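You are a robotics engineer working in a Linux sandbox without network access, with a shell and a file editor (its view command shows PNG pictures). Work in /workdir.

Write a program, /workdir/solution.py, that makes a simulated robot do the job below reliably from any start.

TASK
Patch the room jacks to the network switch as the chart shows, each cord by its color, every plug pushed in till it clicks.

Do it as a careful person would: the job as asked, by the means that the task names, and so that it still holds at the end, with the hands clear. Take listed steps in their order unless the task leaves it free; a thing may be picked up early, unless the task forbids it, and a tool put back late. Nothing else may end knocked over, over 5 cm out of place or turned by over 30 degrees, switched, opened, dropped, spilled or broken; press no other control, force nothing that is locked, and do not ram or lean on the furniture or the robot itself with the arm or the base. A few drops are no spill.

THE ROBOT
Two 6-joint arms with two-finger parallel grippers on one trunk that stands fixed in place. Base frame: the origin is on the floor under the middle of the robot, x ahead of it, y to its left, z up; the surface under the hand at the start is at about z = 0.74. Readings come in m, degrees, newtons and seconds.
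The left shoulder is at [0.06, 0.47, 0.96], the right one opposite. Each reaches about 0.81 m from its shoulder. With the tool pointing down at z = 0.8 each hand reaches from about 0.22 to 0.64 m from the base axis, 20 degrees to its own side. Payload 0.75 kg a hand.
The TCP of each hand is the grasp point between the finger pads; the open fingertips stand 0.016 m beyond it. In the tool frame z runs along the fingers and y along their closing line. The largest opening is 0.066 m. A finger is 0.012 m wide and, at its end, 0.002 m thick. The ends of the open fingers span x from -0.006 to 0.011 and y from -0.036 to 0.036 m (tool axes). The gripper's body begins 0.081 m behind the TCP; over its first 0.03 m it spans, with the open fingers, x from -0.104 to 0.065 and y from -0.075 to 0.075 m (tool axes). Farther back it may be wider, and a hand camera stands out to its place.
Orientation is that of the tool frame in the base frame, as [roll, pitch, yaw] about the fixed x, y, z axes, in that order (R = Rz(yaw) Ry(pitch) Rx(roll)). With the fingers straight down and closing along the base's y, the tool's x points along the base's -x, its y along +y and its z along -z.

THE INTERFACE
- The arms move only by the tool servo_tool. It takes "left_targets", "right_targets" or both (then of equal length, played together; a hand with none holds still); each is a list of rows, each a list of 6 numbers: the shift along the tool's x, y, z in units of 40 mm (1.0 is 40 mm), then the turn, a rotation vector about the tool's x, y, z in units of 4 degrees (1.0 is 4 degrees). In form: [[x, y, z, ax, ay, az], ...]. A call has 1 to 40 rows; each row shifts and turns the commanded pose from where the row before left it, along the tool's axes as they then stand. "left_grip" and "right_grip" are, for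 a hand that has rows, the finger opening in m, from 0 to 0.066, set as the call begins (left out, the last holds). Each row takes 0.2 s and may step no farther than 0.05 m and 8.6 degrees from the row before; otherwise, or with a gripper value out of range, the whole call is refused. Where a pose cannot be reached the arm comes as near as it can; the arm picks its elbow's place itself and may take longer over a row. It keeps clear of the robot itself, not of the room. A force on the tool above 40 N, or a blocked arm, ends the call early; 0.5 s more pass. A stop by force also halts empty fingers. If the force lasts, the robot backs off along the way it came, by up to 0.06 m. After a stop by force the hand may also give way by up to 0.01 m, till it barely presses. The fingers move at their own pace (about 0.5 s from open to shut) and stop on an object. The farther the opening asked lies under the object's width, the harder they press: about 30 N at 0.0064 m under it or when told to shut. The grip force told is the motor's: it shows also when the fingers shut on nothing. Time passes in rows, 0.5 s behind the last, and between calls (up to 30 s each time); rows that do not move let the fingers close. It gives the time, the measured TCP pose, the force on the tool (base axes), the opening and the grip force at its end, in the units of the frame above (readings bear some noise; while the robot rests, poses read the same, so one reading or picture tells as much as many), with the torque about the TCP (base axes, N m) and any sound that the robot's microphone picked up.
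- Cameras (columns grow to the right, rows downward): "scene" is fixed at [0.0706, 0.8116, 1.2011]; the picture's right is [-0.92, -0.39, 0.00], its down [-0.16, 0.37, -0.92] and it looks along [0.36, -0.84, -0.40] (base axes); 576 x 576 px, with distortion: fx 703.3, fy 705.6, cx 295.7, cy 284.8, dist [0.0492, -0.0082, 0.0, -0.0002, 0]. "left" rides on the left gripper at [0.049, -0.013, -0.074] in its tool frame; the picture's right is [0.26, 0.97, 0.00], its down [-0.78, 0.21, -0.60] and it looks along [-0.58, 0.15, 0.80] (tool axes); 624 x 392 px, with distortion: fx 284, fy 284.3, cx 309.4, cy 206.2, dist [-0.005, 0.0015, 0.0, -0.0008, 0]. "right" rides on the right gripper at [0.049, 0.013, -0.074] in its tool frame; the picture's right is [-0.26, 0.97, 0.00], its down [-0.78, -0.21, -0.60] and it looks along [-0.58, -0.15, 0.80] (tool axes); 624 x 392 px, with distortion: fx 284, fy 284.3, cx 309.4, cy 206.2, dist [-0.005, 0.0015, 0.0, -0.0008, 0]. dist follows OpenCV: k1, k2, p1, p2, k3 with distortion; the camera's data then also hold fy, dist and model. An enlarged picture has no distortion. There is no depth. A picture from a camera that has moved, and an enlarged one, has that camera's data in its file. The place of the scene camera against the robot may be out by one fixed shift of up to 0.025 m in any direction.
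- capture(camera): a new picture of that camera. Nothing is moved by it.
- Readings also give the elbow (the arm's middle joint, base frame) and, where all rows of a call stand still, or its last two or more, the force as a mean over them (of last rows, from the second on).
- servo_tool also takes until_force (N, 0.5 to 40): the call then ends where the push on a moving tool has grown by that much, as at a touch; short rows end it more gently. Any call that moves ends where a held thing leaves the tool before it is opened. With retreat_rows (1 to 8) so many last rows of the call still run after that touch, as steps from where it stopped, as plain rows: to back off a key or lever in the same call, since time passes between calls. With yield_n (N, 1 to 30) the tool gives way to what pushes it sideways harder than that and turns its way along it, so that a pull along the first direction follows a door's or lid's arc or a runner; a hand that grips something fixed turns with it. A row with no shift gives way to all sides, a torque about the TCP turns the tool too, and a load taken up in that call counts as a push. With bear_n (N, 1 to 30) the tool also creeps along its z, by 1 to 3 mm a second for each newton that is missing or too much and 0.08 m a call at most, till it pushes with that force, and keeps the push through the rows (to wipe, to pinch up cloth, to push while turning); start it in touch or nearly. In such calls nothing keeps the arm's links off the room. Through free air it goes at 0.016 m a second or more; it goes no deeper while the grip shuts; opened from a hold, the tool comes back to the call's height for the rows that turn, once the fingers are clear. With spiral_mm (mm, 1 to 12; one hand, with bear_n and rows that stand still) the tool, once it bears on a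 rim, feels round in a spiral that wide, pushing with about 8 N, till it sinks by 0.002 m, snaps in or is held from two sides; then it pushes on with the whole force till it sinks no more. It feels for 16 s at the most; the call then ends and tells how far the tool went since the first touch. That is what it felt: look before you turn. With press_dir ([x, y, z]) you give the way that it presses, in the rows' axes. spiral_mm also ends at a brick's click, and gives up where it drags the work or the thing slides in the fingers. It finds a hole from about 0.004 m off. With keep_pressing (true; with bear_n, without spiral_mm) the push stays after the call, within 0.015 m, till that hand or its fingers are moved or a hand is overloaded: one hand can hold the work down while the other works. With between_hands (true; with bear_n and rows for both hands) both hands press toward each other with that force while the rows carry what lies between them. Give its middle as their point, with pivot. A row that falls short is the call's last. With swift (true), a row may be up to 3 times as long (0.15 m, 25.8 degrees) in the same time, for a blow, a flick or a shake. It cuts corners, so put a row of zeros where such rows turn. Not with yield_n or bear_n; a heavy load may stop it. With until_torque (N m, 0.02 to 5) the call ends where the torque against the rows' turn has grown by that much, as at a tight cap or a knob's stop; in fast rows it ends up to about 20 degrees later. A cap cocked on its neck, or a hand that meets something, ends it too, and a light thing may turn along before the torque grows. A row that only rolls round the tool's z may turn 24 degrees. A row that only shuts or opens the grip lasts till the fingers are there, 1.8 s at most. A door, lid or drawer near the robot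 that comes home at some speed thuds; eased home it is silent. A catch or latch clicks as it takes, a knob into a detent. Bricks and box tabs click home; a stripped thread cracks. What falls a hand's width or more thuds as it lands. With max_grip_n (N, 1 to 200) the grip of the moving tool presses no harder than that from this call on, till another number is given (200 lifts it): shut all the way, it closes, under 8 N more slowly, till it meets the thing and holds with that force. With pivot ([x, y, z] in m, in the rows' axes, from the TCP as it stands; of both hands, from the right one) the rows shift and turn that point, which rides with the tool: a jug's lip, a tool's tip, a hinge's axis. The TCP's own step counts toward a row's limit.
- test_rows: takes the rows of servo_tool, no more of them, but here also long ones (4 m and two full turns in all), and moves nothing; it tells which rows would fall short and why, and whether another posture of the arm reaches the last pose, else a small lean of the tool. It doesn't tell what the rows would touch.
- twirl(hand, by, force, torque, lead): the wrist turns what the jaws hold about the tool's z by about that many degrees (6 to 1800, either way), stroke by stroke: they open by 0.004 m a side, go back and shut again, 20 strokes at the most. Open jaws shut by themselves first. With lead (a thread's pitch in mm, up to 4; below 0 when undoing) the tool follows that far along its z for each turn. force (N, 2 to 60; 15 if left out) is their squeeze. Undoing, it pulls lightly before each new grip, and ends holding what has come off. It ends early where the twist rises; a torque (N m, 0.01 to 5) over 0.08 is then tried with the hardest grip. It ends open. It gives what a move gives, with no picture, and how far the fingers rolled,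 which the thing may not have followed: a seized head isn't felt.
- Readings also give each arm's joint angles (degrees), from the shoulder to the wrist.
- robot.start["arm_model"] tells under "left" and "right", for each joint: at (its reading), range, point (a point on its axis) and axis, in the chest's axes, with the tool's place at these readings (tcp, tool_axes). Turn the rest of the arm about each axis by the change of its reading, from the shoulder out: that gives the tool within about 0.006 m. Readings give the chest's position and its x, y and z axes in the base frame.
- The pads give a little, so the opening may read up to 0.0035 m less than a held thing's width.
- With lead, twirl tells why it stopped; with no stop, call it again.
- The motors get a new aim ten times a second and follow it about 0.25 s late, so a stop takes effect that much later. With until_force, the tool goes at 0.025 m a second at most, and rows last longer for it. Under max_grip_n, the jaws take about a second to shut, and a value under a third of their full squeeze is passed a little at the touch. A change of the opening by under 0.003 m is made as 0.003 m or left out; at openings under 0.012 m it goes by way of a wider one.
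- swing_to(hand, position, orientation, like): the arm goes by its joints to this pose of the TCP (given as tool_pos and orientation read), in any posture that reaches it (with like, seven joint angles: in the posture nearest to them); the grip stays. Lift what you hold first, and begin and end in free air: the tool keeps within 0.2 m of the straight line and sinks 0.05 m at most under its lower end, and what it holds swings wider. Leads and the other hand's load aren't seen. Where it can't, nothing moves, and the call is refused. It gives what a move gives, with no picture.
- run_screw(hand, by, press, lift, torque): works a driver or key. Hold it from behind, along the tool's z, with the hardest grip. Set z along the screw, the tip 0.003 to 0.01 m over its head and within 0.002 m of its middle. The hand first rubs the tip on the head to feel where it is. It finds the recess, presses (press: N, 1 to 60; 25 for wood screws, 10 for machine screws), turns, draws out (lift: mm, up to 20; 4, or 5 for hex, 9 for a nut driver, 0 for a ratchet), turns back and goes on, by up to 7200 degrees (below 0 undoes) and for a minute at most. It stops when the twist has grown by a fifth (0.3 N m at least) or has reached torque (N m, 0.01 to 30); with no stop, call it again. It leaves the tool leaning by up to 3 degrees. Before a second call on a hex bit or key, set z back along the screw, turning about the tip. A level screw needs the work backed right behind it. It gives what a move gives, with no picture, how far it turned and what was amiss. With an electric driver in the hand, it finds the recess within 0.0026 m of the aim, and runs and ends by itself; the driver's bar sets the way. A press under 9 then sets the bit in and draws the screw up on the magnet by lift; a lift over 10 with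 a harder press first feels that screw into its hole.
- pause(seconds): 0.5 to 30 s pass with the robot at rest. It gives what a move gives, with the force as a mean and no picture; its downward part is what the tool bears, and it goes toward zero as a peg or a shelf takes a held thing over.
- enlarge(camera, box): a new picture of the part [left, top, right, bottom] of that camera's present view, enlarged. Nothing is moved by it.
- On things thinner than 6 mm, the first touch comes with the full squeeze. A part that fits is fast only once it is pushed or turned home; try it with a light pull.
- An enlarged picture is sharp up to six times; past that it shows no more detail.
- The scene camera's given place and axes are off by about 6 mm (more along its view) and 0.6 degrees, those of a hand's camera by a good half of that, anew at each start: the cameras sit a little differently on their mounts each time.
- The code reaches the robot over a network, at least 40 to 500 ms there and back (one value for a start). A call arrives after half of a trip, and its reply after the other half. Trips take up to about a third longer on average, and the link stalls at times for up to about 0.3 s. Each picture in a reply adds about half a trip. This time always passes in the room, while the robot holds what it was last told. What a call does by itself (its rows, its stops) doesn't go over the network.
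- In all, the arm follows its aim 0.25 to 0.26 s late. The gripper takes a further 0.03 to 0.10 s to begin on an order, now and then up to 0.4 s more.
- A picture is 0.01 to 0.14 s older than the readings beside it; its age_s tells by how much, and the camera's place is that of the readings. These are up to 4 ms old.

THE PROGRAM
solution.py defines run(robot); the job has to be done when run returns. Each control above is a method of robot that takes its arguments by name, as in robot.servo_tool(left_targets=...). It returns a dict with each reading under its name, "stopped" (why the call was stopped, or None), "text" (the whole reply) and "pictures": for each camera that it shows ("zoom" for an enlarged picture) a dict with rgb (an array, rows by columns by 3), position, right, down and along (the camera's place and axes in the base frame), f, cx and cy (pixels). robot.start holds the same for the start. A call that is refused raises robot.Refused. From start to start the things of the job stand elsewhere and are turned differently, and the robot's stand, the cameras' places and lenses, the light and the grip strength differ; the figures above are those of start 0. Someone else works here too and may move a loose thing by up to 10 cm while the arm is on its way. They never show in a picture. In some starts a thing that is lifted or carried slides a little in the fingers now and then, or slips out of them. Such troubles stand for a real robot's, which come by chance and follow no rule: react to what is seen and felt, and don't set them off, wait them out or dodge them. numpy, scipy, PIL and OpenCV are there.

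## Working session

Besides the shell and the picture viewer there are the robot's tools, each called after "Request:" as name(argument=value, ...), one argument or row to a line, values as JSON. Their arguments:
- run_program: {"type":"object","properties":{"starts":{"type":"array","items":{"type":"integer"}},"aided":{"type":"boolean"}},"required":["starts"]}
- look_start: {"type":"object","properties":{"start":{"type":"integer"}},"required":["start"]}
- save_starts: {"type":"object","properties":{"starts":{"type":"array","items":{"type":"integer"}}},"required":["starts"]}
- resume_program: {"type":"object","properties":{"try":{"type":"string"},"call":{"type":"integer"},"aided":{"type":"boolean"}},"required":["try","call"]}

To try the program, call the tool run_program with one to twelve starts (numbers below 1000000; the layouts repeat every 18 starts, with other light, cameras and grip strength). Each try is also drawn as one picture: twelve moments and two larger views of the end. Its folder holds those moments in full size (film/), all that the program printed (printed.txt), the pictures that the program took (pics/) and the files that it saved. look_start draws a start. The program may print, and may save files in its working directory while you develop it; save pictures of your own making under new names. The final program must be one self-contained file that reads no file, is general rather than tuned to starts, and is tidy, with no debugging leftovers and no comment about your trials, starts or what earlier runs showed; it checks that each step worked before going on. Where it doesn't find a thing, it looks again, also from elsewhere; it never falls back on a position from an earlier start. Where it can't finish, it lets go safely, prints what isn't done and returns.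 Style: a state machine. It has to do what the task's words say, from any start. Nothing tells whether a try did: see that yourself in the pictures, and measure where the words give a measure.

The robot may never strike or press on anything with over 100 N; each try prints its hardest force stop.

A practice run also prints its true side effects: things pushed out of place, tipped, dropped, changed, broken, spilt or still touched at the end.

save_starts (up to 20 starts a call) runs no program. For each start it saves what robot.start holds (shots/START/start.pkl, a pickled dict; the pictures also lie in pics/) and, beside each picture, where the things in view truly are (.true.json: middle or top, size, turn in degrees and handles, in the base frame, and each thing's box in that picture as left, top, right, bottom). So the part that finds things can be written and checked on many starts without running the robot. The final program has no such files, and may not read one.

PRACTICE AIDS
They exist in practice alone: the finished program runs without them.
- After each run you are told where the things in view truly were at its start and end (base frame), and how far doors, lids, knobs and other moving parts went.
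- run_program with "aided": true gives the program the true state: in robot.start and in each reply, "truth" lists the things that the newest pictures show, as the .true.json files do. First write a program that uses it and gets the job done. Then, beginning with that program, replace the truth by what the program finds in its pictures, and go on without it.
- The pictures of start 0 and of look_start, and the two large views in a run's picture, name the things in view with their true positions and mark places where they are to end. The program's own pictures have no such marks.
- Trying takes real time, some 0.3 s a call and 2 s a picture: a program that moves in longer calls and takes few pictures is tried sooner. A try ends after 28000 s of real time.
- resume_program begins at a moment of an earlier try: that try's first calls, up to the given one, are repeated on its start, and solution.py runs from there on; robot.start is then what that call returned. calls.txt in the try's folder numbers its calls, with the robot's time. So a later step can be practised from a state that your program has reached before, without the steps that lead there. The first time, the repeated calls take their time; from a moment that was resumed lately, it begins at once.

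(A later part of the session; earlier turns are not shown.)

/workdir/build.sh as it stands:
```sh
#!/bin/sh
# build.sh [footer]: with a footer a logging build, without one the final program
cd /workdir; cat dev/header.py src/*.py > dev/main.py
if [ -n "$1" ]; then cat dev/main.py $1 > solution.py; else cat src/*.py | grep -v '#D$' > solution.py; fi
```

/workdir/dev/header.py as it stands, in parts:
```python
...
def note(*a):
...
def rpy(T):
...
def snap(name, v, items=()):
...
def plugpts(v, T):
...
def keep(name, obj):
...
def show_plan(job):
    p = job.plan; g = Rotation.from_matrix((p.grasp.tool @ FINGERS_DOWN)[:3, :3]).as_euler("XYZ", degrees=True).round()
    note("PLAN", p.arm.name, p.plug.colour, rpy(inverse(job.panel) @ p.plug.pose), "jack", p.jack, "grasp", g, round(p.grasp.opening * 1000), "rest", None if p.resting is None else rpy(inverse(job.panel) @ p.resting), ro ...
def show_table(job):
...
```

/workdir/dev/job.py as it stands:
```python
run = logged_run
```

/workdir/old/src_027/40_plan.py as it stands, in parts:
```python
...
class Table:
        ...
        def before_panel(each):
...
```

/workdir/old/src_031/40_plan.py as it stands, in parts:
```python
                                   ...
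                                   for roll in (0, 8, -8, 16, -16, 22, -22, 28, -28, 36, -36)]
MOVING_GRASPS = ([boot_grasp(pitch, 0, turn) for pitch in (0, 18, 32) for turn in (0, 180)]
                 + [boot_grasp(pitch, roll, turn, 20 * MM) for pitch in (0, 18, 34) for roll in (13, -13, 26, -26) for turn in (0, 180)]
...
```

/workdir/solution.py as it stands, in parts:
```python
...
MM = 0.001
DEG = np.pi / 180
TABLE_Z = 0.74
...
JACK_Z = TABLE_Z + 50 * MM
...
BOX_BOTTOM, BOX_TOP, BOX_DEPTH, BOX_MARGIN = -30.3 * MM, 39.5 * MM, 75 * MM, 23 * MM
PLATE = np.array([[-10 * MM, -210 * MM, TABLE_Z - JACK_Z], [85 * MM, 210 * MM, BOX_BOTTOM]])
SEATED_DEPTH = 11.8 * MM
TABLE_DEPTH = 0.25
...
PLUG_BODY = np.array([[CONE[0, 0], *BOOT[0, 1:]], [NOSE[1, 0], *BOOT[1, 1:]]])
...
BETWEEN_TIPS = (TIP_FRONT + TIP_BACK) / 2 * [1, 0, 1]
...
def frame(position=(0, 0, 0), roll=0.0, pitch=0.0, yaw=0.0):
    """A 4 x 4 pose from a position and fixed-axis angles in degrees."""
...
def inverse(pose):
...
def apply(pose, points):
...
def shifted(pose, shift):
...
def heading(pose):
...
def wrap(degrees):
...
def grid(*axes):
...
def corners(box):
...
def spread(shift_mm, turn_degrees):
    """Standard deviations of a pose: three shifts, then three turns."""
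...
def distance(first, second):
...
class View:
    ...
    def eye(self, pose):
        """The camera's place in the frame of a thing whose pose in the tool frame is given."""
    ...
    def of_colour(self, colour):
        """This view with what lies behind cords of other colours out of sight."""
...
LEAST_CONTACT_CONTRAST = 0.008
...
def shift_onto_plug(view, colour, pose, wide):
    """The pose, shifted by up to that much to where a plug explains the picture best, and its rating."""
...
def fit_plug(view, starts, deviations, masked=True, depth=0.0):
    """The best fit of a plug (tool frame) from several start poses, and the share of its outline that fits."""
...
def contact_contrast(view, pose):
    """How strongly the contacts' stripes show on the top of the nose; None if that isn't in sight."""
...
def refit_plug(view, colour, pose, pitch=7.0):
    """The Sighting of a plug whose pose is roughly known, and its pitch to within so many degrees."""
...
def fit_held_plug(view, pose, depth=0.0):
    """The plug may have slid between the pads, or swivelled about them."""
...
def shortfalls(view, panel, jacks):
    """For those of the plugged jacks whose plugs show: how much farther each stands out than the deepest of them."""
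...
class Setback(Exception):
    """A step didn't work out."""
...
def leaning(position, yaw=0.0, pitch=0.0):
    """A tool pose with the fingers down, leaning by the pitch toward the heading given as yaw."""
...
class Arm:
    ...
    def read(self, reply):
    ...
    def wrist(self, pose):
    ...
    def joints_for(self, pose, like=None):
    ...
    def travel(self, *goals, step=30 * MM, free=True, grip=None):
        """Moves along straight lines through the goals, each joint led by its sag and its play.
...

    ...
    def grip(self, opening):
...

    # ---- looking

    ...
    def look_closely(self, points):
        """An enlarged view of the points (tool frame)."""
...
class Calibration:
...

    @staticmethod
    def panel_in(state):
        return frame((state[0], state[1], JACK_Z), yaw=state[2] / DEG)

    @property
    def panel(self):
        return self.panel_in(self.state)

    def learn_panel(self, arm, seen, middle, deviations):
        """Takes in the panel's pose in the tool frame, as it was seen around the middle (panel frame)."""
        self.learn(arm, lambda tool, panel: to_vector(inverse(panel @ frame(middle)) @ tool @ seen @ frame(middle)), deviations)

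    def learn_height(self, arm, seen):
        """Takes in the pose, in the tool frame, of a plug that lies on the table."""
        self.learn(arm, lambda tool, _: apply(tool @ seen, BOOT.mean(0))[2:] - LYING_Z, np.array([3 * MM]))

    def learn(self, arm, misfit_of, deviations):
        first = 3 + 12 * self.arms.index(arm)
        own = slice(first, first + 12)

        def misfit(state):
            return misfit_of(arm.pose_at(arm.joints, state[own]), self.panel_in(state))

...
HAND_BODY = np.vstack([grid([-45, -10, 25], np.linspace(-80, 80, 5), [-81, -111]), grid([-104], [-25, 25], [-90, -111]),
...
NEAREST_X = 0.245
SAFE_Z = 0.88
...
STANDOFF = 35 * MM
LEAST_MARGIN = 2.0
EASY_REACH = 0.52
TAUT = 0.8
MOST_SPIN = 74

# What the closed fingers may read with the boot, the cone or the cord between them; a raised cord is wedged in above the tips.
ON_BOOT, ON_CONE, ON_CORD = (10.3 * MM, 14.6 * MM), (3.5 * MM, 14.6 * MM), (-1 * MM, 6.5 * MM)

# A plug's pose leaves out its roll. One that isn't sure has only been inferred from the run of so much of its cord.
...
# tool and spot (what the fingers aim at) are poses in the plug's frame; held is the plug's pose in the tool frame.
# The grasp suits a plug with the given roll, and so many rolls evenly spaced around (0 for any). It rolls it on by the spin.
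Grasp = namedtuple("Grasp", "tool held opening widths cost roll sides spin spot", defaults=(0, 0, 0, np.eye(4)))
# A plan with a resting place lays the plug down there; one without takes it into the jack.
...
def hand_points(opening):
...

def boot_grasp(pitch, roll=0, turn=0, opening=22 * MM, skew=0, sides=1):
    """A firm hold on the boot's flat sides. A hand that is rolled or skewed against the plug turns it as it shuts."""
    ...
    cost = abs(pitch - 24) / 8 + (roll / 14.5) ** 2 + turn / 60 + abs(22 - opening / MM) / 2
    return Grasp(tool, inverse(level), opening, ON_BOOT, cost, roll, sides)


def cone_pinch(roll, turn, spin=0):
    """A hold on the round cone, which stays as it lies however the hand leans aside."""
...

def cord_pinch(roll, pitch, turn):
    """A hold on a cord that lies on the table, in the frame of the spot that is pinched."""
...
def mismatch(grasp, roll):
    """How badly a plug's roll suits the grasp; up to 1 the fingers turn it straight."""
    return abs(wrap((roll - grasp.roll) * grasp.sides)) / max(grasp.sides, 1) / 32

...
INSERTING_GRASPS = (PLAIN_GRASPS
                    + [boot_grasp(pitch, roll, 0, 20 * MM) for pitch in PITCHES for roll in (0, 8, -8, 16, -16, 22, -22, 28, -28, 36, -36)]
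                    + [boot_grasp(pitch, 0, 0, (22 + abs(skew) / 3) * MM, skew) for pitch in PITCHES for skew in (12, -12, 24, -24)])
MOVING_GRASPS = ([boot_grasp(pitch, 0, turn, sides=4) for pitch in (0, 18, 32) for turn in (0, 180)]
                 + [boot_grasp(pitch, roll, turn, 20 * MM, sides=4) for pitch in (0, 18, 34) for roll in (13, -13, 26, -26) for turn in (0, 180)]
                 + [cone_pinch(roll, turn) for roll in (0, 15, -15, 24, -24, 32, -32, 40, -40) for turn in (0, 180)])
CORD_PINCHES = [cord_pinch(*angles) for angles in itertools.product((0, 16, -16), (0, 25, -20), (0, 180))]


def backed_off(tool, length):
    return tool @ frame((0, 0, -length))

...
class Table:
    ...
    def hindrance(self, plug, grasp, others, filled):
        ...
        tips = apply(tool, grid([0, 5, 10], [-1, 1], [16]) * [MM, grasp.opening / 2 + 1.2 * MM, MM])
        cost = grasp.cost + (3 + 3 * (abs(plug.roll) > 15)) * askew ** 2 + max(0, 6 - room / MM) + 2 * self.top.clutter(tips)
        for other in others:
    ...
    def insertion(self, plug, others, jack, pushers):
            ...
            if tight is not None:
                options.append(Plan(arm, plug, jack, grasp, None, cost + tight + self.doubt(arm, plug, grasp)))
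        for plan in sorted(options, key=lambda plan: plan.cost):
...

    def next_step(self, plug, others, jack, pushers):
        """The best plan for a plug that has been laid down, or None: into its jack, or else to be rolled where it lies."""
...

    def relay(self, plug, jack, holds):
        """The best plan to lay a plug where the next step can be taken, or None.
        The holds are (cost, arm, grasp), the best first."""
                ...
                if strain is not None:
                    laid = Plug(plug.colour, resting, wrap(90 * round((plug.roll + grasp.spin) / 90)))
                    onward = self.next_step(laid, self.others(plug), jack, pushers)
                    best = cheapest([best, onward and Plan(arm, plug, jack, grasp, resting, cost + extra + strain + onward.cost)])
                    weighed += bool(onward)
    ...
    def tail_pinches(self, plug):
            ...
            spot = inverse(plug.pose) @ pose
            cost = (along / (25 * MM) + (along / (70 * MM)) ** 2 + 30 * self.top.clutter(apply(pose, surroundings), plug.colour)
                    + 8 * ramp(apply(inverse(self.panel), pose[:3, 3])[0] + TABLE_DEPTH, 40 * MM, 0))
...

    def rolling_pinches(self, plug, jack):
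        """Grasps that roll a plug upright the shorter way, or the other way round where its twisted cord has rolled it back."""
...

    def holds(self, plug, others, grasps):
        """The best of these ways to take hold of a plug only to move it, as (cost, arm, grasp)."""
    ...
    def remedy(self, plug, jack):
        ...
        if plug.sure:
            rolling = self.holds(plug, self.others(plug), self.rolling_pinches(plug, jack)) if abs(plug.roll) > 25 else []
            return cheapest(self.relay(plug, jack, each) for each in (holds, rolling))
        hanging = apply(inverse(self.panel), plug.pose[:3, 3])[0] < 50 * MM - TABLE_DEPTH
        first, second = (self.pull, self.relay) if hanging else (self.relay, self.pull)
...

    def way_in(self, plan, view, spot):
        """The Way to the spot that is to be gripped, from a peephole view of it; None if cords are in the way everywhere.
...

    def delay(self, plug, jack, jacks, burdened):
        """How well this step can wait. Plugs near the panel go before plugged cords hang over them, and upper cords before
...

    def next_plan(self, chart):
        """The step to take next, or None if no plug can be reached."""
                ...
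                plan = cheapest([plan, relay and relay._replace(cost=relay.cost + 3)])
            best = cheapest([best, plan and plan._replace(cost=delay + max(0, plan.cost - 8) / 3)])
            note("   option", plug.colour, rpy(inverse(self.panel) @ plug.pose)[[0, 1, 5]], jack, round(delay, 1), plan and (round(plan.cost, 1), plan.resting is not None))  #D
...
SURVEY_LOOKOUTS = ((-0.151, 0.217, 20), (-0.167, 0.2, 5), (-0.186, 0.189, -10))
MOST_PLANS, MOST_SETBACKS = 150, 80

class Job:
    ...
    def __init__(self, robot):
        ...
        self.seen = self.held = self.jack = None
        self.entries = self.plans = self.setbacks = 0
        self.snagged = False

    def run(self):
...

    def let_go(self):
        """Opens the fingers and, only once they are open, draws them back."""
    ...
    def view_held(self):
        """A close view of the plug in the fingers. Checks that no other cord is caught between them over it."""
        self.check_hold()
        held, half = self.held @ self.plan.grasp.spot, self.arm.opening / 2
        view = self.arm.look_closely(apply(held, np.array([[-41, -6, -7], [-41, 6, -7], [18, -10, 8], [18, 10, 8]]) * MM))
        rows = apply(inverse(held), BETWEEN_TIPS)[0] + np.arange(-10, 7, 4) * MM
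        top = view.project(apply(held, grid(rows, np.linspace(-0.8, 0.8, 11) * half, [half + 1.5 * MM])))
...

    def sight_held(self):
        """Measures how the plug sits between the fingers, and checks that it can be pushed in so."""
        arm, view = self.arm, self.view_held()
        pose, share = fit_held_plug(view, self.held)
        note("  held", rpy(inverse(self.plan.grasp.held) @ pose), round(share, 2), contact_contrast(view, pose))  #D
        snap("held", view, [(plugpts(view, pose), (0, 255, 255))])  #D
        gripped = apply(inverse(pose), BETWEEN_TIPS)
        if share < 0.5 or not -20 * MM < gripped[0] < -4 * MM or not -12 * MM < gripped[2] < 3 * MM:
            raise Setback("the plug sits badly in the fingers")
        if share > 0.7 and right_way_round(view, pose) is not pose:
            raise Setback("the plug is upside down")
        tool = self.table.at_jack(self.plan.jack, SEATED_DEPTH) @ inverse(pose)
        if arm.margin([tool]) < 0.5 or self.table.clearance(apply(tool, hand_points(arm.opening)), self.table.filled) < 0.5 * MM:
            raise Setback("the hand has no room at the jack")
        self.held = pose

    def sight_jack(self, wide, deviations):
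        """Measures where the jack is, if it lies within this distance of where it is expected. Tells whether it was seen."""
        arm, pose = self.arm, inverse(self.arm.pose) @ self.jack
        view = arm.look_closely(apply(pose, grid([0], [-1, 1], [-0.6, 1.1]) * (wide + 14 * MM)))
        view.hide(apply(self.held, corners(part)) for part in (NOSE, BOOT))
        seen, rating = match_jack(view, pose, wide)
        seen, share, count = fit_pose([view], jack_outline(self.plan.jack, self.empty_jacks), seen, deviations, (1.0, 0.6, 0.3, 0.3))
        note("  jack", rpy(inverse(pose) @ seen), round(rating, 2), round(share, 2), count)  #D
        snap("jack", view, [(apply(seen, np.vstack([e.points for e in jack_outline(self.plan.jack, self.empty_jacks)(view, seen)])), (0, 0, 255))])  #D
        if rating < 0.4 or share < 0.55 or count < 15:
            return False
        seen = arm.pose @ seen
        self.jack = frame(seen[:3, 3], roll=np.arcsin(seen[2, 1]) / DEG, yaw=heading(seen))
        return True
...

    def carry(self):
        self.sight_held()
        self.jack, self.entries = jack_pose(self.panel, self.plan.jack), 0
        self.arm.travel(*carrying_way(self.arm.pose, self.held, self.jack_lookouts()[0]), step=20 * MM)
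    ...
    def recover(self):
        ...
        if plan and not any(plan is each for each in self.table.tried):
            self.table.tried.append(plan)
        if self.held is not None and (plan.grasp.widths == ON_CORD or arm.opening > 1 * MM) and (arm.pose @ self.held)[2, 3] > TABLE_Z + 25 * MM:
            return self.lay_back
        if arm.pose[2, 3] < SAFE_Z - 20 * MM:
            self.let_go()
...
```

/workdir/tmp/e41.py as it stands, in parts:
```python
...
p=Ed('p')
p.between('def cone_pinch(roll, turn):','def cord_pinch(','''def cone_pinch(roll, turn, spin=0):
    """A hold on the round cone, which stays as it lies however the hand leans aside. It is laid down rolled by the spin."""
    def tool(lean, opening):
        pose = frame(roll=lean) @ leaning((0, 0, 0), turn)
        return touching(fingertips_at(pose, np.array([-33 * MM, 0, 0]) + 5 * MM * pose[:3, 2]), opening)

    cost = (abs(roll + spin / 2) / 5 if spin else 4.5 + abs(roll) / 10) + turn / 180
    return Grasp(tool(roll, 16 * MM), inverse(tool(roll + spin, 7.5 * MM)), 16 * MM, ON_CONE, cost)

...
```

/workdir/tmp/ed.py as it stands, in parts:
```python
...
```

```bash
cd /workdir && sed -n 480,728p src/20_view.py
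```

```text
            rating += weight * (sample(view.likeness(name), pixels) * clear).sum(1) / np.maximum(clear.sum(1), 0.55 * len(points))
    return rating


def shift_onto_plug(view, colour, pose, wide):
    """The pose, shifted by up to that much to where a plug explains the picture best, and its rating."""
    shifts = grid(*[np.linspace(-wide, wide, 9)] * 3)
    rating = rate_plug(view, colour, pose, shifts)
    best = (rating - np.linalg.norm(shifts, axis=1)).argmax()
    return shifted(pose, shifts[best]), rating[best]


def turned(plug, roll=0.0, pitch=0.0, yaw=0.0):
    """A plug's pose, turned about the middle of its boot."""
    return plug @ frame(BOOT.mean(0), roll, pitch, yaw) @ frame(-BOOT.mean(0))


def levelled(plug):
    """A plug's pose with the boot where it is, but neither rolled nor pitched."""
    return frame(apply(plug, BOOT.mean(0)), yaw=heading(plug)) @ frame(-BOOT.mean(0))


def match_plug(view, colour, level, angles, wide, depths):
    """Tries a level plug (tool frame) turned by each of the angles, and shifted across and along the line of sight.
    Gives the best pose for each, as (rating, pose), the best first."""
    sight = unit(apply(level, BOOT.mean(0)) - view.mount[:3, 3])
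    across, steps = unit(np.cross(sight, view.mount[:3, 0])), np.arange(-wide, wide + 0.1 * MM, 2 * MM)
    shifts, found = grid(steps, steps, depths) @ [across, np.cross(sight, across), sight], []
    for pose in (turned(level, *each) for each in angles):
        rating = rate_plug(view, colour, pose, shifts)
        found.append((rating.max(), shifted(pose, shifts[rating.argmax()])))
    return sorted(found, key=lambda match: -match[0])


def fit_plug(view, starts, deviations, masked=True, depth=0.0):
    """The best fit of a plug (tool frame) from several start poses, and the share of its outline that fits."""
    best = (starts[0], 0.0)
    for start in starts:
        pose, share, count = fit_pose([view], plug_by_contrast(masked, depth), start, deviations, (1.2, 0.7, 0.4, 0.25, 0.25), starts[0])
        best = max(best, (pose, share * min(1.0, count / 40)), key=lambda fit: fit[1])
        if best[1] > 0.8:
            break
    return best


def contact_contrast(view, pose):
    """How strongly the contacts' stripes show on the top of the nose; None if that isn't in sight."""
    across = np.linspace(-4, 4, 49) * MM
    points = grid(np.linspace(9.6, 12.2, 5) * MM, across, [NOSE[1, 2]])
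    eye, pixels = view.eye(pose), view.project(apply(pose, points))
    hidden = behind_box(eye, points, BOOT) | (sample(view.clear, pixels) < 0.5)
    stripe = np.linalg.norm(pixels[6] - pixels[0])
    if eye[2] < 0.3 * np.linalg.norm(eye) or stripe < 3.5 or hidden.mean() > 0.6:
        return None
    tone = sample(view.tone[..., 2], pixels).reshape(5, -1)
    window = np.hanning(len(across)) * ~hidden.reshape(5, -1)
    mean = (tone * window).sum() / window.sum()
    waves = np.exp(2j * np.pi * across / (CONTACT_Y[1] - CONTACT_Y[0]))
    return 2 * abs(((tone - mean) * window * waves).sum(1)).sum() / window.sum() / mean


def right_way_round(view, pose):
    """The outline of a plug is the same upside down; its contacts tell which way it lies."""
    flipped = pose @ frame(roll=180)
    top, bottom = contact_contrast(view, pose), contact_contrast(view, flipped)
    return flipped if (top is not None and top < LEAST_CONTACT_CONTRAST) or (bottom or 0) > LEAST_CONTACT_CONTRAST else pose


def refit_plug(view, colour, pose, pitch=7.0):
    """The Sighting of a plug whose pose is roughly known, and its pitch to within so many degrees."""
    deviations = spread(5, (8, pitch, 12))
    rough, _, _ = fit_pose([view], plug_by_colour(colour), pose, deviations, (3, 2, 1))
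    fit, share = fit_plug(view, [rough, pose] + [rough @ frame((x * MM, 0, 0)) for x in (-2, 2)], deviations)
    return Sighting(fit, share, rate_plug(view, colour, fit, np.zeros((1, 3)))[0])


def find_plug(view, tool, colour, pose, wide):
    """The Sighting of a plug near the pose, which may also be rolled, propped up or hanging on other cords."""
    plain = refit_plug(view, colour, shift_onto_plug(view, colour, pose, wide)[0])
    found = [plain]
    if plain.share < 0.8 or plain.rating < 0.7:
        angles = grid((0, 30, 60), (-25, 0, 20, 40, 60), (-24, -12, 0, 12, 24))
        for _, start in match_plug(view, colour, inverse(tool) @ levelled(tool @ plain.pose), angles, 10 * MM, np.arange(-45, 16, 15) * MM)[:5]:
            found += [refit_plug(view, colour, start @ frame(roll=roll)) for roll in (0, 90)]
    best = max(found, key=lambda each: each.share + each.rating - (each is not plain) * (0.05 + max(0, 0.75 - each.share)))
    return best._replace(pose=right_way_round(view, best.pose))


def fit_held_plug(view, pose, depth=0.0):
    """The plug may have slid between the pads, or swivelled about them."""
    pivot = frame(apply(inverse(pose), BETWEEN_TIPS) * [1, 0, 1])
    changes = sorted(itertools.product((0, -2, 2), (0, -2, 2), (0, -7, 7, -15, 15)), key=lambda c: abs(c[0]) + abs(c[1]) + abs(c[2]) / 4)
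    starts = [pose @ pivot @ frame((x * MM, 0, z * MM), pitch=pitch) @ inverse(pivot) for x, z, pitch in changes]
    return fit_plug(view, starts, spread((3, 0.7, 3), (2, 8, 2)), masked=False, depth=depth)


def shortfalls(view, panel, jacks):
    """For those of the plugged jacks whose plugs show: how much farther each stands out than the deepest of them."""
    depths = {}
    for jack, colour in jacks.items():
        starts = [panel @ frame((depth - NOSE[1, 0], JACK_Y[jack], 0)) for depth in SEATED_DEPTH - np.array([0, -2, 2, 4, 6, 8, 10]) * MM]
        pose, share = fit_plug(view.of_colour(colour), starts, spread((3, 1.5, 0.1), (1, 2, 2)), depth=SEATED_DEPTH)
        boot = sample(view.likeness(colour), view.project(apply(pose, grid([-21, -17, -13, -9, -5], [-4, 0, 4], [6]) * MM))).mean()
        note("  seated", jack, colour, rpy(inverse(starts[0]) @ pose), round(share, 2), round(float(boot), 2))  #D
        snap(f"seated{jack}", view, [(plugpts(view, pose), (0, 255, 255))])  #D
        if share > 0.55 and boot > 0.6:
            depths[jack] = (inverse(panel) @ pose)[0, 3]
    return {jack: max(depths.values()) - depth for jack, depth in depths.items()} if len(depths) > 1 else {}


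def boot_places(view, tool, colour, middle, half_size):
    """Places on the table, within the given rectangle, where the colour lies thicker than a cord."""
    xs, ys = (np.arange(m - h, m + h, MM) for m, h in zip(middle, half_size))
    points = grid(xs, ys, [TABLE_Z + BOOT[1, 2]]).reshape(len(xs), len(ys), 3)
    seen = sample(view.likeness(colour) * view.clear, view.project(apply(inverse(tool), points)))
    thick = cv2.GaussianBlur(seen, (0, 0), 4.5)
    peaks = np.argwhere((thick == cv2.dilate(thick, np.ones((13, 13), np.uint8))) & (thick > 0.5))
    places = []
    for index in sorted(map(tuple, peaks), key=lambda at: -thick[at]):
        if all(np.linalg.norm(points[index] - other) > 7 * MM for other in places):
            places.append(points[index])
    return places


# ---------------------------------------------------------------- cords

def match_cord(view, colour, pose, wide):
    """The pose of a place on a cord, moved aside and turned onto the cord that shows there, and its rating (up to 1)."""
    strips = grid([-5, -1.3, 0, 1.3, 5], np.linspace(-11, 11, 12), [-4])[:, [1, 0, 2]].reshape(5, -1, 3) * MM
    changes = grid(np.arange(-wide, wide + 0.1 * MM, 0.5 * MM), np.arange(-30, 31, 6))
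    poses = [pose @ frame((0, aside, 0), yaw=yaw) for aside, yaw in changes]
    pixels = view.project(np.array([apply(each, strips) for each in poses]))
    clear = sample(view.clear, pixels)
    shares = (sample(view.likeness(colour), pixels) * clear).sum(2) / np.maximum(clear.sum(2), 7)
    rating = shares @ [-0.5, 0.33, 0.34, 0.33, -0.5]
    best = (rating - abs(changes) @ [8, 0.001]).argmax()
    return poses[best], rating[best]


class TopView:
    """The cords on the table before the panel, put together from several views. Places are given in the base frame."""

    CELL, STRIDE = 1.5 * MM, 6 * MM
    # A cord's turns from stride to stride; the sharp ones show where a loop stands upright.
    TURNS = np.append(0, np.outer((1, -1), (3, 8, 16, 24, 70, 110, 145)))
    AXES = np.arange(-0.33, 0.012, CELL), np.arange(-0.48, 0.48, CELL)

    def __init__(self, panel):
        self.panel, self.origin = panel, panel @ frame((self.AXES[0][0], self.AXES[1][0], 0))
        self.places = apply(panel, grid(*self.AXES, [TABLE_Z + CORD_RADIUS - JACK_Z])).reshape(len(self.AXES[0]), -1, 3)
        self.colours = np.zeros((*self.places.shape[:2], len(COLOURS)), np.float32)
        self.steepness = np.zeros(self.places.shape[:2], np.float32)
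        self.eyes = []

    def add(self, view, tool):
        """Each place is taken from the view that looks down on it most steeply."""
        eye, pixels = apply(tool, view.mount[:3, 3]), view.project(apply(inverse(tool), self.places))
        steepness = unit(eye - self.places)[..., 2] * (sample(view.clear, pixels) > 0.99)
        better = steepness > 1.1 * self.steepness
        self.colours[better] = np.stack([sample(view.likeness(colour), pixels) for colour in COLOURS], -1)[better]
        self.steepness[better] = steepness[better]
        self.eyes.append(eye)

    def at(self, image, points):
        return sample(image, apply(inverse(self.origin), points)[..., 1::-1] / self.CELL)

    def clutter(self, points, but=None):
        """The share of the points (last axis but one) that have a cord or a plug under them, but of the given colour."""
        return (self.at(self.colours, points) * [colour != but for colour in COLOURS]).max(-1).mean(-1)

    def follow(self, colour, starts, length, taken=np.zeros((0, 3))):
        """The way that a cord takes, under other things too, from one of the start poses on: points a stride apart.
        It only crosses itself and the points that are taken by its other end."""
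        own = np.ascontiguousarray(self.colours[..., COLOURS.index(colour)])
        covered = cv2.dilate(np.maximum(self.colours.sum(2) - own, self.steepness == 0), np.ones((3, 3), np.uint8))
        ways, angles = np.array([start[None, :3, 3] for start in starts]), np.array([heading(start) for start in starts])
        scores, lost, best = 0 * angles, 0 * angles, (0, ways[0])
        for _ in range(int(length / self.STRIDE)):
            before, turns = grid(np.arange(len(ways)), self.TURNS).T
            angles = angles[before] + turns
            ahead, aside = (np.column_stack([np.cos(a * DEG), np.sin(a * DEG), 0 * a]) for a in (angles, angles + 90))
            ends = ways[before, -1] + self.STRIDE * ahead
            passed = near(ends, ways[before, :-3], 6 * MM) | near(ends, taken, 6 * MM)
            ridge = self.at(own, ends) - np.minimum(*[self.at(own, ends + side * 9 * MM * aside) for side in (1, -1)])
            bare = (ridge > 0.25) & ~passed
            hidden = ~bare & (passed | (self.at(covered, ends) > 0.5) | (self.at(own, ends) > 0.5))
            scores = scores[before] + np.select([bare, passed, hidden], [0.5 + 0.5 * ridge, -0.3, 0.6], -0.4) - np.minimum(0.8 * (turns / 24) ** 2, 4)
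            lost = np.select([bare, hidden], [0, lost[before] + 1], lost[before] + 4)
            order = np.flatnonzero(lost <= 10)
            if not len(order):
                break
            order = order[np.argsort(-scores[order])]
            _, distinct = np.unique(np.column_stack([ends / (2 * MM), angles / 12])[order].round(), axis=0, return_index=True)
            order = order[np.sort(distinct)]
            keep = np.concatenate([order[lost[order] == count][:15 if count else 70] for count in range(11)])
            ways = np.concatenate([ways[before[keep]], ends[keep, None]], axis=1)
            angles, scores, lost = angles[keep], scores[keep], lost[keep]
            best = max([best, *zip(scores[lost == 0], ways[lost == 0])], key=lambda each: each[0])
        return best[1]

    def starts_at(self, plug):
        """Poses from which the cord of a plug may be seen to leave; that of a plugged one hangs above the table."""
        ends = [apply(plug, (CONE[0, 0], aside * MM, 0)) for aside in (0, -2.5, 2.5, -5, 5)]
        shown = [eye + (end - eye) * (LYING_Z - eye[2]) / (end[2] - eye[2]) for eye in self.eyes for end in ends]
        return [frame(place, yaw=heading(plug) + 180 + yaw) for place in shown for yaw in (0, -15, 15)]

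    def tail(self, colour, plug, seated, length):
        """Places where the cord lies bare behind a plug of the given pose, away from the seated plug at the other end
        of its length, if any: poses that point toward the plug, and how far along the cord they are."""
        taken = np.vstack([np.zeros((0, 3))] + [self.follow(colour, self.starts_at(pose), 0.45 * length) for pose in seated])
        way = self.follow(colour, self.starts_at(plug), 0.22, taken)[:25]
        bare = (self.at(self.colours, way)[:, COLOURS.index(colour)] > 0.35) & ~near(way, taken, 9 * MM)
        return [(pose_along(*way[k - 1:k + 2][::-1]), k * self.STRIDE) for k in range(2, len(way) - 1, 2) if bare[k - 1:k + 2].all()]

    def covers(self, colour, plug):
        """For each colour, the length over which it shows on the way of this plug's cord."""
        way = self.follow(colour, self.starts_at(plug), CORD_LENGTH)
        shown = self.at(self.colours, np.linspace(way, np.vstack([way[1:], way[-1:]]), 4, endpoint=False).reshape(-1, 3))
        return dict(zip(COLOURS, (shown > 0.6).sum(0) * self.STRIDE / 4))

    def far_end(self, colour, plug):
        """About where a plug of the cord lies, given the pose of its other plug or None, and the length of cord up to there.
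        A cord that hangs over the table's edge ends there. None if the cord can't be followed."""
        if plug is None:
            shown = self.places[(self.colours[..., COLOURS.index(colour)] > 0.7) & (abs(self.AXES[1]) < 0.35)]
            starts = [frame(place, yaw=yaw) for place in shown[::len(shown) // 12 + 1] for yaw in range(0, 360, 15)]
        else:
            starts = self.starts_at(plug)
        way = self.follow(colour, starts, CORD_LENGTH) if starts else np.zeros((0, 3))
        note("  far end", colour, len(way))  #D
        way = way[:np.argmax(np.append(apply(inverse(self.panel), way)[:, 0] < -TABLE_DEPTH - 10 * MM, True))]
        if len(way) * self.STRIDE < CORD_LENGTH * (0.15 if plug is None else 0.3):
            return None
        return pose_along(*way[-9:-6]) @ frame((-CONE[0, 0], 0, 0)), CORD_LENGTH if plug is None else (len(way) - 3) * self.STRIDE


def near(points, others, reach):
    return (np.linalg.norm(others - points[:, None], axis=2) < reach).any(1)


def pose_along(before, place, after):
    return frame((*place[:2], LYING_Z), yaw=np.arctan2(*(after - before)[1::-1]) / DEG)


# ---------------------------------------------------------------- chart

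# The plane behind the panel in which the chart is sought (panel frame), and the chart's layout in its own units.
CHART_AREA = np.array([[0.245, -0.42, -0.03], [0.245, 0.42, 0.2]])
CHART_LINE, CHART_ROW, CHART_CELLS, CHART_CELL_HEIGHT = 160, 36, ((-98, -6), (175, 258)), 27
```

```bash
cd /workdir && cat runs/035_start*/log.txt runs/031_start*/log.txt | grep "  held " | awk '{print $(NF-1), $NF}' | python3 -c "
import sys, numpy as np
rows=[l.split() for l in sys.stdin]
print(len(rows), sum(r[1]=='None' for r in rows))
a=np.array([[float(r[0]), float(r[1])] for r in rows if r[1]!='None'])
print(np.percentile(a[:,1],[0,1,2,5,10,50]))
print(a[a[:,1]<0.06].round(3).tolist())
print([r for r in rows if r[1]=='None'])
"; cat tmp/w2.py | head -30; grep -n "spin\|sides" -r dev/*.py tmp/v2.py | grep -v main.py | cut -c1-150
```

```text
556 2
[0.00161715 0.07072723 0.07587287 0.08829833 0.10390731 0.18151014]
[[0.39, 0.002], [0.39, 0.026], [0.5, 0.004], [0.78, 0.03]]
[['0.8', 'None'], ['0.45', 'None']]
import sys; sys.path.insert(0,'/workdir/tmp')
from v2 import *
t,n=table_at('035_start66',55)
NH=fingertips_at(frame(pitch=-90),(3.5*MM,0,0))
L,R=t.arms
for x,y,yaw,rise in [(.3,0,-90,35),(.3,.15,-90,35),(.4,.15,-90,35),(.35,0,-60,35),(.35,0,-120,35),(.35,0,-90,25),(.35,0,-90,50),(.35,-.12,-90,35),(.35,.12,-60,35),(.35,.12,-120,35)]:
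    plug=frame((x,y,.88),0,-rise,yaw)
    print(x,y,yaw,rise,'A',(L.joints_for(plug@inverse(PLAIN_GRASPS[1].held))/DEG).round(),'N',(R.joints_for(plug@NH)/DEG).round())
dev/header.py:46:    note("PLAN", p.arm.name, p.plug.colour, rpy(inverse(job.panel) @ p.plug.pose), "jack", p.jack, "grasp", g, round(p.grasp.opening 
tmp/v2.py:36:    return f"{p.arm.name[0]} {p.plug.colour[0]}({f(p.plug.pose)}) roll{p.plug.roll:.0f} len{p.plug.length*1000:.0f} >{p.jack} g{g} {'CORD
```

```bash
cd /workdir/tmp && cat > e1.py <<'EOF'
from ed import Ed
g=Ed('g')
g.rep("PLATE = np.array([[-10 * MM, -210 * MM, TABLE_Z - JACK_Z], [85 * MM, 210 * MM, BOX_BOTTOM]])","PLATE = np.array([[-10 * MM, -235 * MM, TABLE_Z - JACK_Z], [85 * MM, 235 * MM, BOX_BOTTOM]])")
g.save()

v=Ed('v')
v.between("def fit_held_plug(","def shortfalls(",'''def fit_held_plug(view, pose, on_side=False):
    """The plug may have slid between the pads, or swivelled about them. Its pose leaves out that it lies on its side."""
    pivot, roll = frame(apply(inverse(pose), BETWEEN_TIPS) * [1, 0, 1]), frame(roll=90 * on_side)
    changes = sorted(itertools.product((0, -2, 2), (0, -2, 2), (0, -7, 7, -15, 15)), key=lambda c: abs(c[0]) + abs(c[1]) + abs(c[2]) / 4)
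    starts = [pose @ pivot @ frame((x * MM, 0, z * MM), pitch=pitch) @ inverse(pivot) @ roll for x, z, pitch in changes]
    fit, share = fit_plug(view, starts, spread((3, 3, 0.7), (2, 2, 8)) if on_side else spread((3, 0.7, 3), (2, 8, 2)), masked=False)
    return fit @ inverse(roll), share


''')
v.rep('''def right_way_round(view, pose):''','''def shows_contacts(view, pose):
    """Whether a close view of a plug's nose clearly has the contacts on top."""
    return (contact_contrast(view, pose) or 0) > 2.5 * LEAST_CONTACT_CONTRAST


def right_way_round(view, pose):''')
v.save()

p=Ed('p')
p.rep("TAUT = 0.8\nMOST_SPIN = 74\n","TAUT = 0.8\nMEETING_Z = 0.89\nMEETING_STANDOFF = 50 * MM\n")
p.rep('''# What the closed fingers may read with the boot, the cone or the cord between them; a raised cord is wedged in above the tips.
ON_BOOT, ON_CONE, ON_CORD = (10.3 * MM, 14.6 * MM), (3.5 * MM, 14.6 * MM), (-1 * MM, 6.5 * MM)
''','''# What the closed fingers may read with the boot, the nose, the cone or the cord between them; a raised cord is wedged in above the tips.
ON_BOOT, ON_NOSE, ON_CONE, ON_CORD = (10.3 * MM, 14.6 * MM), (6 * MM, 13.5 * MM), (3.5 * MM, 14.6 * MM), (-1 * MM, 6.5 * MM)
''')
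p.rep('''# The grasp suits a plug with the given roll, and so many rolls evenly spaced around (0 for any). It rolls it on by the spin.
Grasp = namedtuple("Grasp", "tool held opening widths cost roll sides spin spot", defaults=(0, 0, 0, np.eye(4)))''',
'''# A grasp of the boot suits a plug with the given roll, give or take quarter turns.
Grasp = namedtuple("Grasp", "tool held opening widths cost roll spot", defaults=(0, np.eye(4)))''')
p.rep("skew=0, sides=1):","skew=0):").rep("ON_BOOT, cost, roll, sides)","ON_BOOT, cost, roll)")
p.between("def cone_pinch(","def cord_pinch(",'''def cone_pinch(roll, turn):
    """A hold on the round cone, which stays as it lies however the hand leans aside."""
    tool = frame(roll=roll) @ leaning((0, 0, 0), turn)
    tool = fingertips_at(tool, np.array([-33 * MM, 0, 0]) + 5 * MM * tool[:3, 2])
    return Grasp(touching(tool, 16 * MM), inverse(touching(tool, 7.5 * MM)), 16 * MM, ON_CONE, 4.5 + abs(roll) / 10 + turn / 180)


''')
p.rep("    return abs(wrap((roll - grasp.roll) * grasp.sides)) / max(grasp.sides, 1) / 32","    return abs(wrap(4 * (roll - grasp.roll))) / 4 / 32 if grasp.widths == ON_BOOT else 0")
p.rep("boot_grasp(pitch, 0, turn, sides=4)","boot_grasp(pitch, 0, turn)").rep("20 * MM, sides=4)","20 * MM)")
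p.rep("(0, 25, -20), (0, 180))]\n","(0, 25, -20), (0, 180))]\n# The other hand takes a plug by its nose from the front, with the camera over its top.\nNOSE_HOLD = fingertips_at(frame(pitch=-90), (3.5 * MM, 0, 0))\nNOSE_OPENING = 24 * MM\n")
p.rep("cost = grasp.cost + (3 + 3 * (abs(plug.roll) > 15)) * askew ** 2","cost = grasp.cost + (3 + 3 * (abs(wrap(4 * plug.roll)) > 60)) * askew ** 2")
p.rep('''                options.append(Plan(arm, plug, jack, grasp, None, cost + tight + self.doubt(arm, plug, grasp)))''',
'''                overturned = abs(wrap(plug.roll - grasp.roll)) > 45
                options.append(Plan(arm, plug, jack, grasp, None, cost + tight + 3 * overturned + self.doubt(arm, plug, grasp)))''')
p.between("    def next_step(","    def relay(","")
p.rep("The best plan to lay a plug where the next step can be taken, or None.","The best plan to lay a plug where it can be taken into its jack, or None.")
p.rep('''                    laid = Plug(plug.colour, resting, wrap(90 * round((plug.roll + grasp.spin) / 90)))
                    onward = self.next_step(laid, self.others(plug), jack, pushers)
''','''                    onward = self.insertion(Plug(plug.colour, resting, 90 * round(plug.roll / 90)), self.others(plug), jack, pushers)
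''')
p.rep("(along / (70 * MM)) ** 2","(along / (50 * MM)) ** 2")
p.between("    def rolling_pinches(","    def holds(","")
p.rep('''            rolling = self.holds(plug, self.others(plug), self.rolling_pinches(plug, jack)) if abs(plug.roll) > 25 else []
            return cheapest(self.relay(plug, jack, each) for each in (holds, rolling))
''','''            return self.relay(plug, jack, holds)
''')
p.rep('''    def way_in(self''','''    def meeting(self, plan, helper, held):
        """The best pose, not far from the way to the jack, in which to hold a plug out to the other hand, and the
        way (1 or -1) that this hand can roll half round there. None if there is none."""
        arm, behind, options = plan.arm, frame((-70 * MM, 0, 0)), []
        here, end = arm.pose @ held, self.at_jack(plan.jack, -STANDOFF)
        for x, y, yaw, rise in grid(np.arange(NEAREST_X + 0.02, self.panel[0, 3] - 0.09, 0.03), np.arange(-0.3, 0.31, 0.05), (65, 90, 110), (25, 40)):
            pose = frame((x, y, MEETING_Z), 0, -rise, helper.side * yaw)
            margin = min(arm.margin([pose @ inverse(held)]),
                         helper.margin([pose @ NOSE_HOLD, pose @ frame(roll=180) @ backed_off(NOSE_HOLD, MEETING_STANDOFF)]))
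            if margin > 2 * LEAST_MARGIN:
                cost = (10 * distance(pose @ behind, here @ behind) + 5 * distance(pose @ behind, end @ behind) + max(0, 16 - margin) / 3
                        + 30 * max(0, np.linalg.norm(helper.wrist(pose @ NOSE_HOLD)) - EASY_REACH)
                        + sum(60 * max(0, distance(pose @ behind, anchor @ behind) - 0.18) for anchor in self.seated(plan.plug.colour)))
                options.append((cost, pose))
        for cost, pose in sorted(options, key=lambda option: option[0]):
            way = min((1, -1), key=lambda way: abs(helper.joints_for(pose @ frame(roll=90 * way) @ NOSE_HOLD)[5]))
            tools = [pose @ inverse(held)] + [pose @ frame(roll=roll * way) @ NOSE_HOLD for roll in (0, 90, 180)]
            if (self.clearance(np.vstack([apply(tool, HAND_BODY) for tool in tools]), self.filled) > 20 * MM
                    and self.strain(arm, tools[0], held, end) is not None):
                note("  meeting", rpy(pose), way, round(cost, 1), (arm.joints_for(tools[0]) / DEG).round(), (helper.joints_for(tools[1]) / DEG).round())  #D
                return pose, way
        return None

    def way_in(self''')
p.between("    def delay(self","    def next_plan(",'''    def before_panel(self, plug):
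        return -apply(inverse(self.panel), plug.pose[:3, 3])[0]

    def delay(self, plug, jack, jacks, burdened):
        """How well this step can wait. Plugs near the panel go before plugged cords hang over them, and upper cords before
        lower ones. A cord's first plug is the one that turns away from the second as it turns to the panel, unless
        that would push the second over the table's edge."""
        delay = 60 * self.before_panel(plug) + self.shadow(plug, jack)
        if self.tried and self.tried[-1].jack == jack and not self.tries(plug):
            delay -= 15
        if len(jacks) == 1:
            return delay + (25 if burdened else -8 * (self.before_panel(plug) < 0.14))
        at_edge = any(self.before_panel(other) > TABLE_DEPTH - 72 * MM for other in self.plugs if other.colour == plug.colour)
        return delay + 4 * burdened + 20 * (jack != (max(jacks) if (heading(plug.pose) > 0) != at_edge else min(jacks)))

''')
p.rep("            best = cheapest([best, plan and plan._replace(cost=delay + max(0, plan.cost - 8) / 3)])",
"            weight = 0.13 if self.before_panel(plug) < 60 * MM else 0.33\n            best = cheapest([best, plan and plan._replace(cost=delay + weight * max(0, plan.cost - 8))])")
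p.save()

j=Ed('j')
j.rep('''        self.entries = self.plans = self.setbacks = 0
        self.snagged = False
''','''        self.entries = self.turns = self.plans = self.setbacks = 0
        self.snagged = self.on_side = False
        # While the other hand turns the plug over: that hand, and the way that it rolls.
        self.helper = self.rolling = None
''')
j.between("    def let_go(self):","    # ---- looking",'''    @staticmethod
    def open_and_leave(arm):
        """Opens the fingers and, only once they are open, draws them back."""
        opening = max(22 * MM, min(arm.opening + 6 * MM, 28 * MM))
        for _ in range(3):
            arm.grip(opening)
            if arm.opening > opening - 4 * MM:
                break
        arm.travel(backed_off(arm.pose, 50 * MM), step=12 * MM)

    def let_go(self):
        self.held = None
        self.open_and_leave(self.arm)

    def take_back(self):
        """Grips the plug again that the other hand may hold, and sends that hand away."""
        helper, self.helper = self.helper, None
        self.arm.grip(0)
        self.open_and_leave(helper)
        self.park(helper)

''')
j.between("    def sight_held(self):","    def sight_jack(",'''    def sight_held(self):
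        """Measures how the plug sits between the fingers, and checks that it can be pushed in so."""
        self.accept_held(*fit_held_plug(self.view_held(), self.held))

    def accept_held(self, pose, share):
        arm, gripped = self.arm, apply(inverse(pose), BETWEEN_TIPS)
        note("  held", rpy(inverse(self.plan.grasp.held) @ pose), round(share, 2))  #D
        if share < 0.5 or not -20 * MM < gripped[0] < -4 * MM or not -12 * MM < gripped[2] < 3 * MM:
            raise Setback("the plug sits badly in the fingers")
        tool = self.table.at_jack(self.plan.jack, SEATED_DEPTH) @ inverse(pose)
        if arm.margin([tool]) < 0.5 or self.table.clearance(apply(tool, hand_points(arm.opening)), self.table.filled) < 0.5 * MM:
            raise Setback("the hand has no room at the jack")
        self.held = pose

    def sight_offered(self, arm, wide):
        """Measures the plug that the other hand holds out to this arm. Tells whether its contacts face the camera."""
        colour, expected, flip = self.plan.plug.colour, inverse(arm.pose) @ self.seen, frame(roll=180)
        view = arm.look_closely(apply(expected, corners(PLUG_BODY + np.array([[-1], [1]]) * (wide + 2 * MM)))).of_colour(colour)
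        pose, share, rating = refit_plug(view, colour, shift_onto_plug(view, colour, expected, wide)[0] @ flip, pitch=4)
        pose = pose @ flip
        note("  sight offered", arm.name, rpy(inverse(expected) @ pose), round(share, 2), round(rating, 2), contact_contrast(view, pose))  #D
        snap("offered", view, [(plugpts(view, pose), (0, 255, 255))])  #D
        keep("offered", (arm.name, expected, view.mount, view.opening, arm.cast, colour, wide))  #D
        if rating < 0.3 or share < 0.4 or distance(pose, expected) > 2 * wide + 2 * MM:
            raise Setback("the plug that is held out is not in sight")
        self.seen = arm.pose @ pose
        return shows_contacts(view, pose)

''')
j.rep('''        self.check_hold()
        return self.carry if self.plan.resting is None else self.lay_down
''','''        self.check_hold()
        self.turns = 0
        return self.inspect if self.plan.resting is None else self.lay_down
''')
j.rep('''    def carry(self):
        self.sight_held()
''','''    def inspect(self):
        """Checks by its contacts that the plug is held the right way up."""
        view = self.view_held()
        pose, share = fit_held_plug(view, self.held)
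        note("  contacts", contact_contrast(view, pose), round(share, 2))  #D
        snap("held", view, [(plugpts(view, pose), (0, 255, 255))])  #D
        if shows_contacts(view, pose):
            self.accept_held(pose, share)
            return self.carry
        side_pose, side_share = fit_held_plug(view, self.held, on_side=True)
        note("  on side", rpy(inverse(self.held) @ side_pose), round(side_share, 2))  #D
        if max(share, side_share) < 0.45 or self.turns == MOST_TURNS:
            raise Setback("the plug sits badly in the fingers")
        self.on_side, self.turns = side_share > share, self.turns + 1
        self.held = side_pose if self.on_side else pose
        return self.offer

    def offer(self):
        """Holds the plug out to the other hand, which comes up before it with its camera over the plug's top or underside."""
        arm, helper = self.nearest_first
        meeting = self.table.meeting(self.plan, helper, self.held)
        if not meeting:
            raise Setback("the hands can't meet")
        pose, self.rolling = meeting
        arm.travel(shifted(arm.pose, (0, 0, max(0, SAFE_Z - 40 * MM - arm.pose[2, 3]))), pose @ inverse(self.held), step=20 * MM)
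        self.check_hold()
        self.helper, self.seen = helper, arm.pose @ self.held @ frame(roll=90 * self.rolling * self.on_side)
        self.go(helper, backed_off(self.seen @ NOSE_HOLD, MEETING_STANDOFF), NOSE_OPENING)
        return self.turn_over

    def turn_over(self):
        """The other hand takes the plug by its nose and rolls it upright between the opened fingers of the first."""
        arm, helper = self.arm, self.helper
        self.sight_offered(helper, 14 * MM)
        helper.travel(backed_off(self.seen @ NOSE_HOLD, 14 * MM), step=8 * MM)
        top_seen = self.sight_offered(helper, 4 * MM)
        helper.travel(self.seen @ NOSE_HOLD, step=4 * MM, free=False)
        helper.grip(0)
        note("  nose", helper.opening, top_seen, self.on_side)  #D
        if not ON_NOSE[0] < helper.opening < ON_NOSE[1]:
            raise Setback("the other hand doesn't hold the plug")
        arm.grip(32 * MM)
        nose, turn = helper.pose @ inverse(NOSE_HOLD), self.rolling * (180 * (not top_seen) - 90 * self.on_side)
        helper.travel(*[nose @ frame(roll=roll) @ NOSE_HOLD for roll in np.linspace(0, turn, abs(turn) // 15 + 1)], step=10 * MM)
        return self.regrip

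    def regrip(self):
        arm, grasp = self.arm, self.plan.grasp
        self.seen = arm.pose @ self.held
        self.sight_offered(arm, 6 * MM)
        arm.travel(self.seen @ inverse(grasp.held), step=4 * MM, free=False)
        self.held = grasp.held
        self.take_back()
        return self.inspect

    def carry(self):
''')
j.rep("MOST_PLANS, MOST_SETBACKS = 150, 80","MOST_TURNS, MOST_PLANS, MOST_SETBACKS = 3, 150, 80")
j.rep('''            self.table.tried.append(plan)
        if self.held is not None and''','''            self.table.tried.append(plan)
        if self.helper:
            self.take_back()
        if self.held is not None and''')
j.save()
EOF
python3 e1.py && cd .. && sed -i 's/f"CONE{p.grasp.spin:.0f}"/"CONE"/' dev/header.py && cat tmp/v2.py && ./build.sh dev/job.py && python3 -c "import ast;ast.parse(open('solution.py').read())"
```

```text
# v2.py RUN_startS:call ... : plans offline from the survey that ended at that call
import sys; sys.path.insert(0,'/workdir/dev')
from corp import *
import main as M
CH={'blue':(0,6),'red':(1,8),'green':(3,7),'yellow':(5,10)}
import zlib
def table_at(name,call):
    d='/workdir/runs/'+name; log=pickle.load(open(d+'/log.pkl','rb'))
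    n,tab=min(((n,o) for n,k,nm,o in log if k=='keep' and nm=='table'),key=lambda e:abs(e[0]-call))
    d0=d if os.path.exists(d+'/pics/000_left.png') and 'arm_model' in log[0][3] and name[:3] not in('032','033','034') else '/workdir/runs/031'+name[3:]
    class R: start=dict(pickle.load(open(d0+'/log.pkl','rb'))[0][3])
    R.start['pictures']={c:dict(R.start['pictures'][c],rgb=cv2.imread(f'{d0}/pics/000_{c}.png')[...,::-1].copy()) for c in('left','right')}
    arms=[Arm(R,x) for x in('left','right')]
    for a,e in zip(arms,tab[4]): a.errors=e
    t=Table(arms,Calibration(arms,tab[0])); t.filled=dict(tab[1]); t.plugs=[Plug(*p[:4]) for p in tab[2] if p[3]]
    t.plugs=[p for p in t.plugs if all(distance(p.pose,o)>.03 for o in t.seated(p.colour))]
    t.top=top=TopView(tab[3][3] if tab[3] else t.panel)
    if tab[3]:
        top.colours=np.frombuffer(zlib.decompress(tab[3][0]),'u1').reshape(top.colours.shape).astype(np.float32)/31
        top.steepness=np.frombuffer(zlib.decompress(tab[3][1]),bool).reshape(top.steepness.shape).astype(np.float32); top.eyes=tab[3][2]; t.places=tab[3][4]
        t.tried=[Plan(arms[a=='right'],Plug(*p),j,Grasp(*g),r,c) for a,p,j,g,r,c in tab[3][5]]
    elif os.path.exists(f'/workdir/tmp/corpus/{name}.pkl'):
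        C=corpus(name); scans=max((g for g,_ in surveys(C) if g[0]<=n),key=lambda g:g[0])
        for k in scans:
            if k<=n: top.add(viewof(C[k]),C[k]['tool'])
    else:
        im=np.pad(cv2.imread(f'{d}/t{n:04d}_top.png'),((0,0),(70,70),(0,0)))[::-1,::-1].astype(np.float32)
        pal=np.array([[255,80,0],[0,0,255],[0,200,0],[0,220,255]],np.float32)
        top.colours=np.stack([ramp(np.linalg.norm(im-c,axis=2),150,30) for c in pal],-1).astype(np.float32); top.steepness=(im.max(2)>30).astype(np.float32); top.eyes=[apply(t.panel,(-.2,y,.28)) for y in(-.05,.05)]
    t.plugs+=[p for c in CH for p in t.inferred(c)]
    return t,n
def line(t,p):
    f=lambda T:','.join('%.0f'%x for x in rpy(inverse(t.panel)@T)[[0,1,5]])
    if not p: return 'NONE'
    g=Rotation.from_matrix((p.grasp.tool@FINGERS_DOWN)[:3,:3]).as_euler('XYZ',degrees=True).round()
    return f"{p.arm.name[0]} {p.plug.colour[0]}({f(p.plug.pose)}) roll{p.plug.roll:.0f} len{p.plug.length*1000:.0f} >{p.jack} g{g} {'CORD%.0f'%(1000*distance(p.grasp.spot,np.eye(4))) if p.grasp.widths==ON_CORD else 'CONE%.0f'%p.grasp.spin if p.grasp.widths==ON_CONE else ''} {'' if p.resting is None else 'rest '+f(p.resting)} cost {p.cost:.1f}"
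if __name__=='__main__':
  for a in sys.argv[1:]:
    name,calls=a.split(':')
    for call in calls.split(','):
        t,n=table_at(name,int(call)); t0=time.time(); b=t.burdened(); p=t.next_plan(CH)
        print(name,n,'unseen',[t.unseen(c) for c in CH],'burdened',b,line(t,p),'%.0fs'%(time.time()-t0),[(q.colour[0],*rpy(inverse(t.panel)@q.pose)[[0,1,5]].round().astype(int).tolist(),int(q.length*1000)) for q in t.plugs if not q.sure],flush=True)
```

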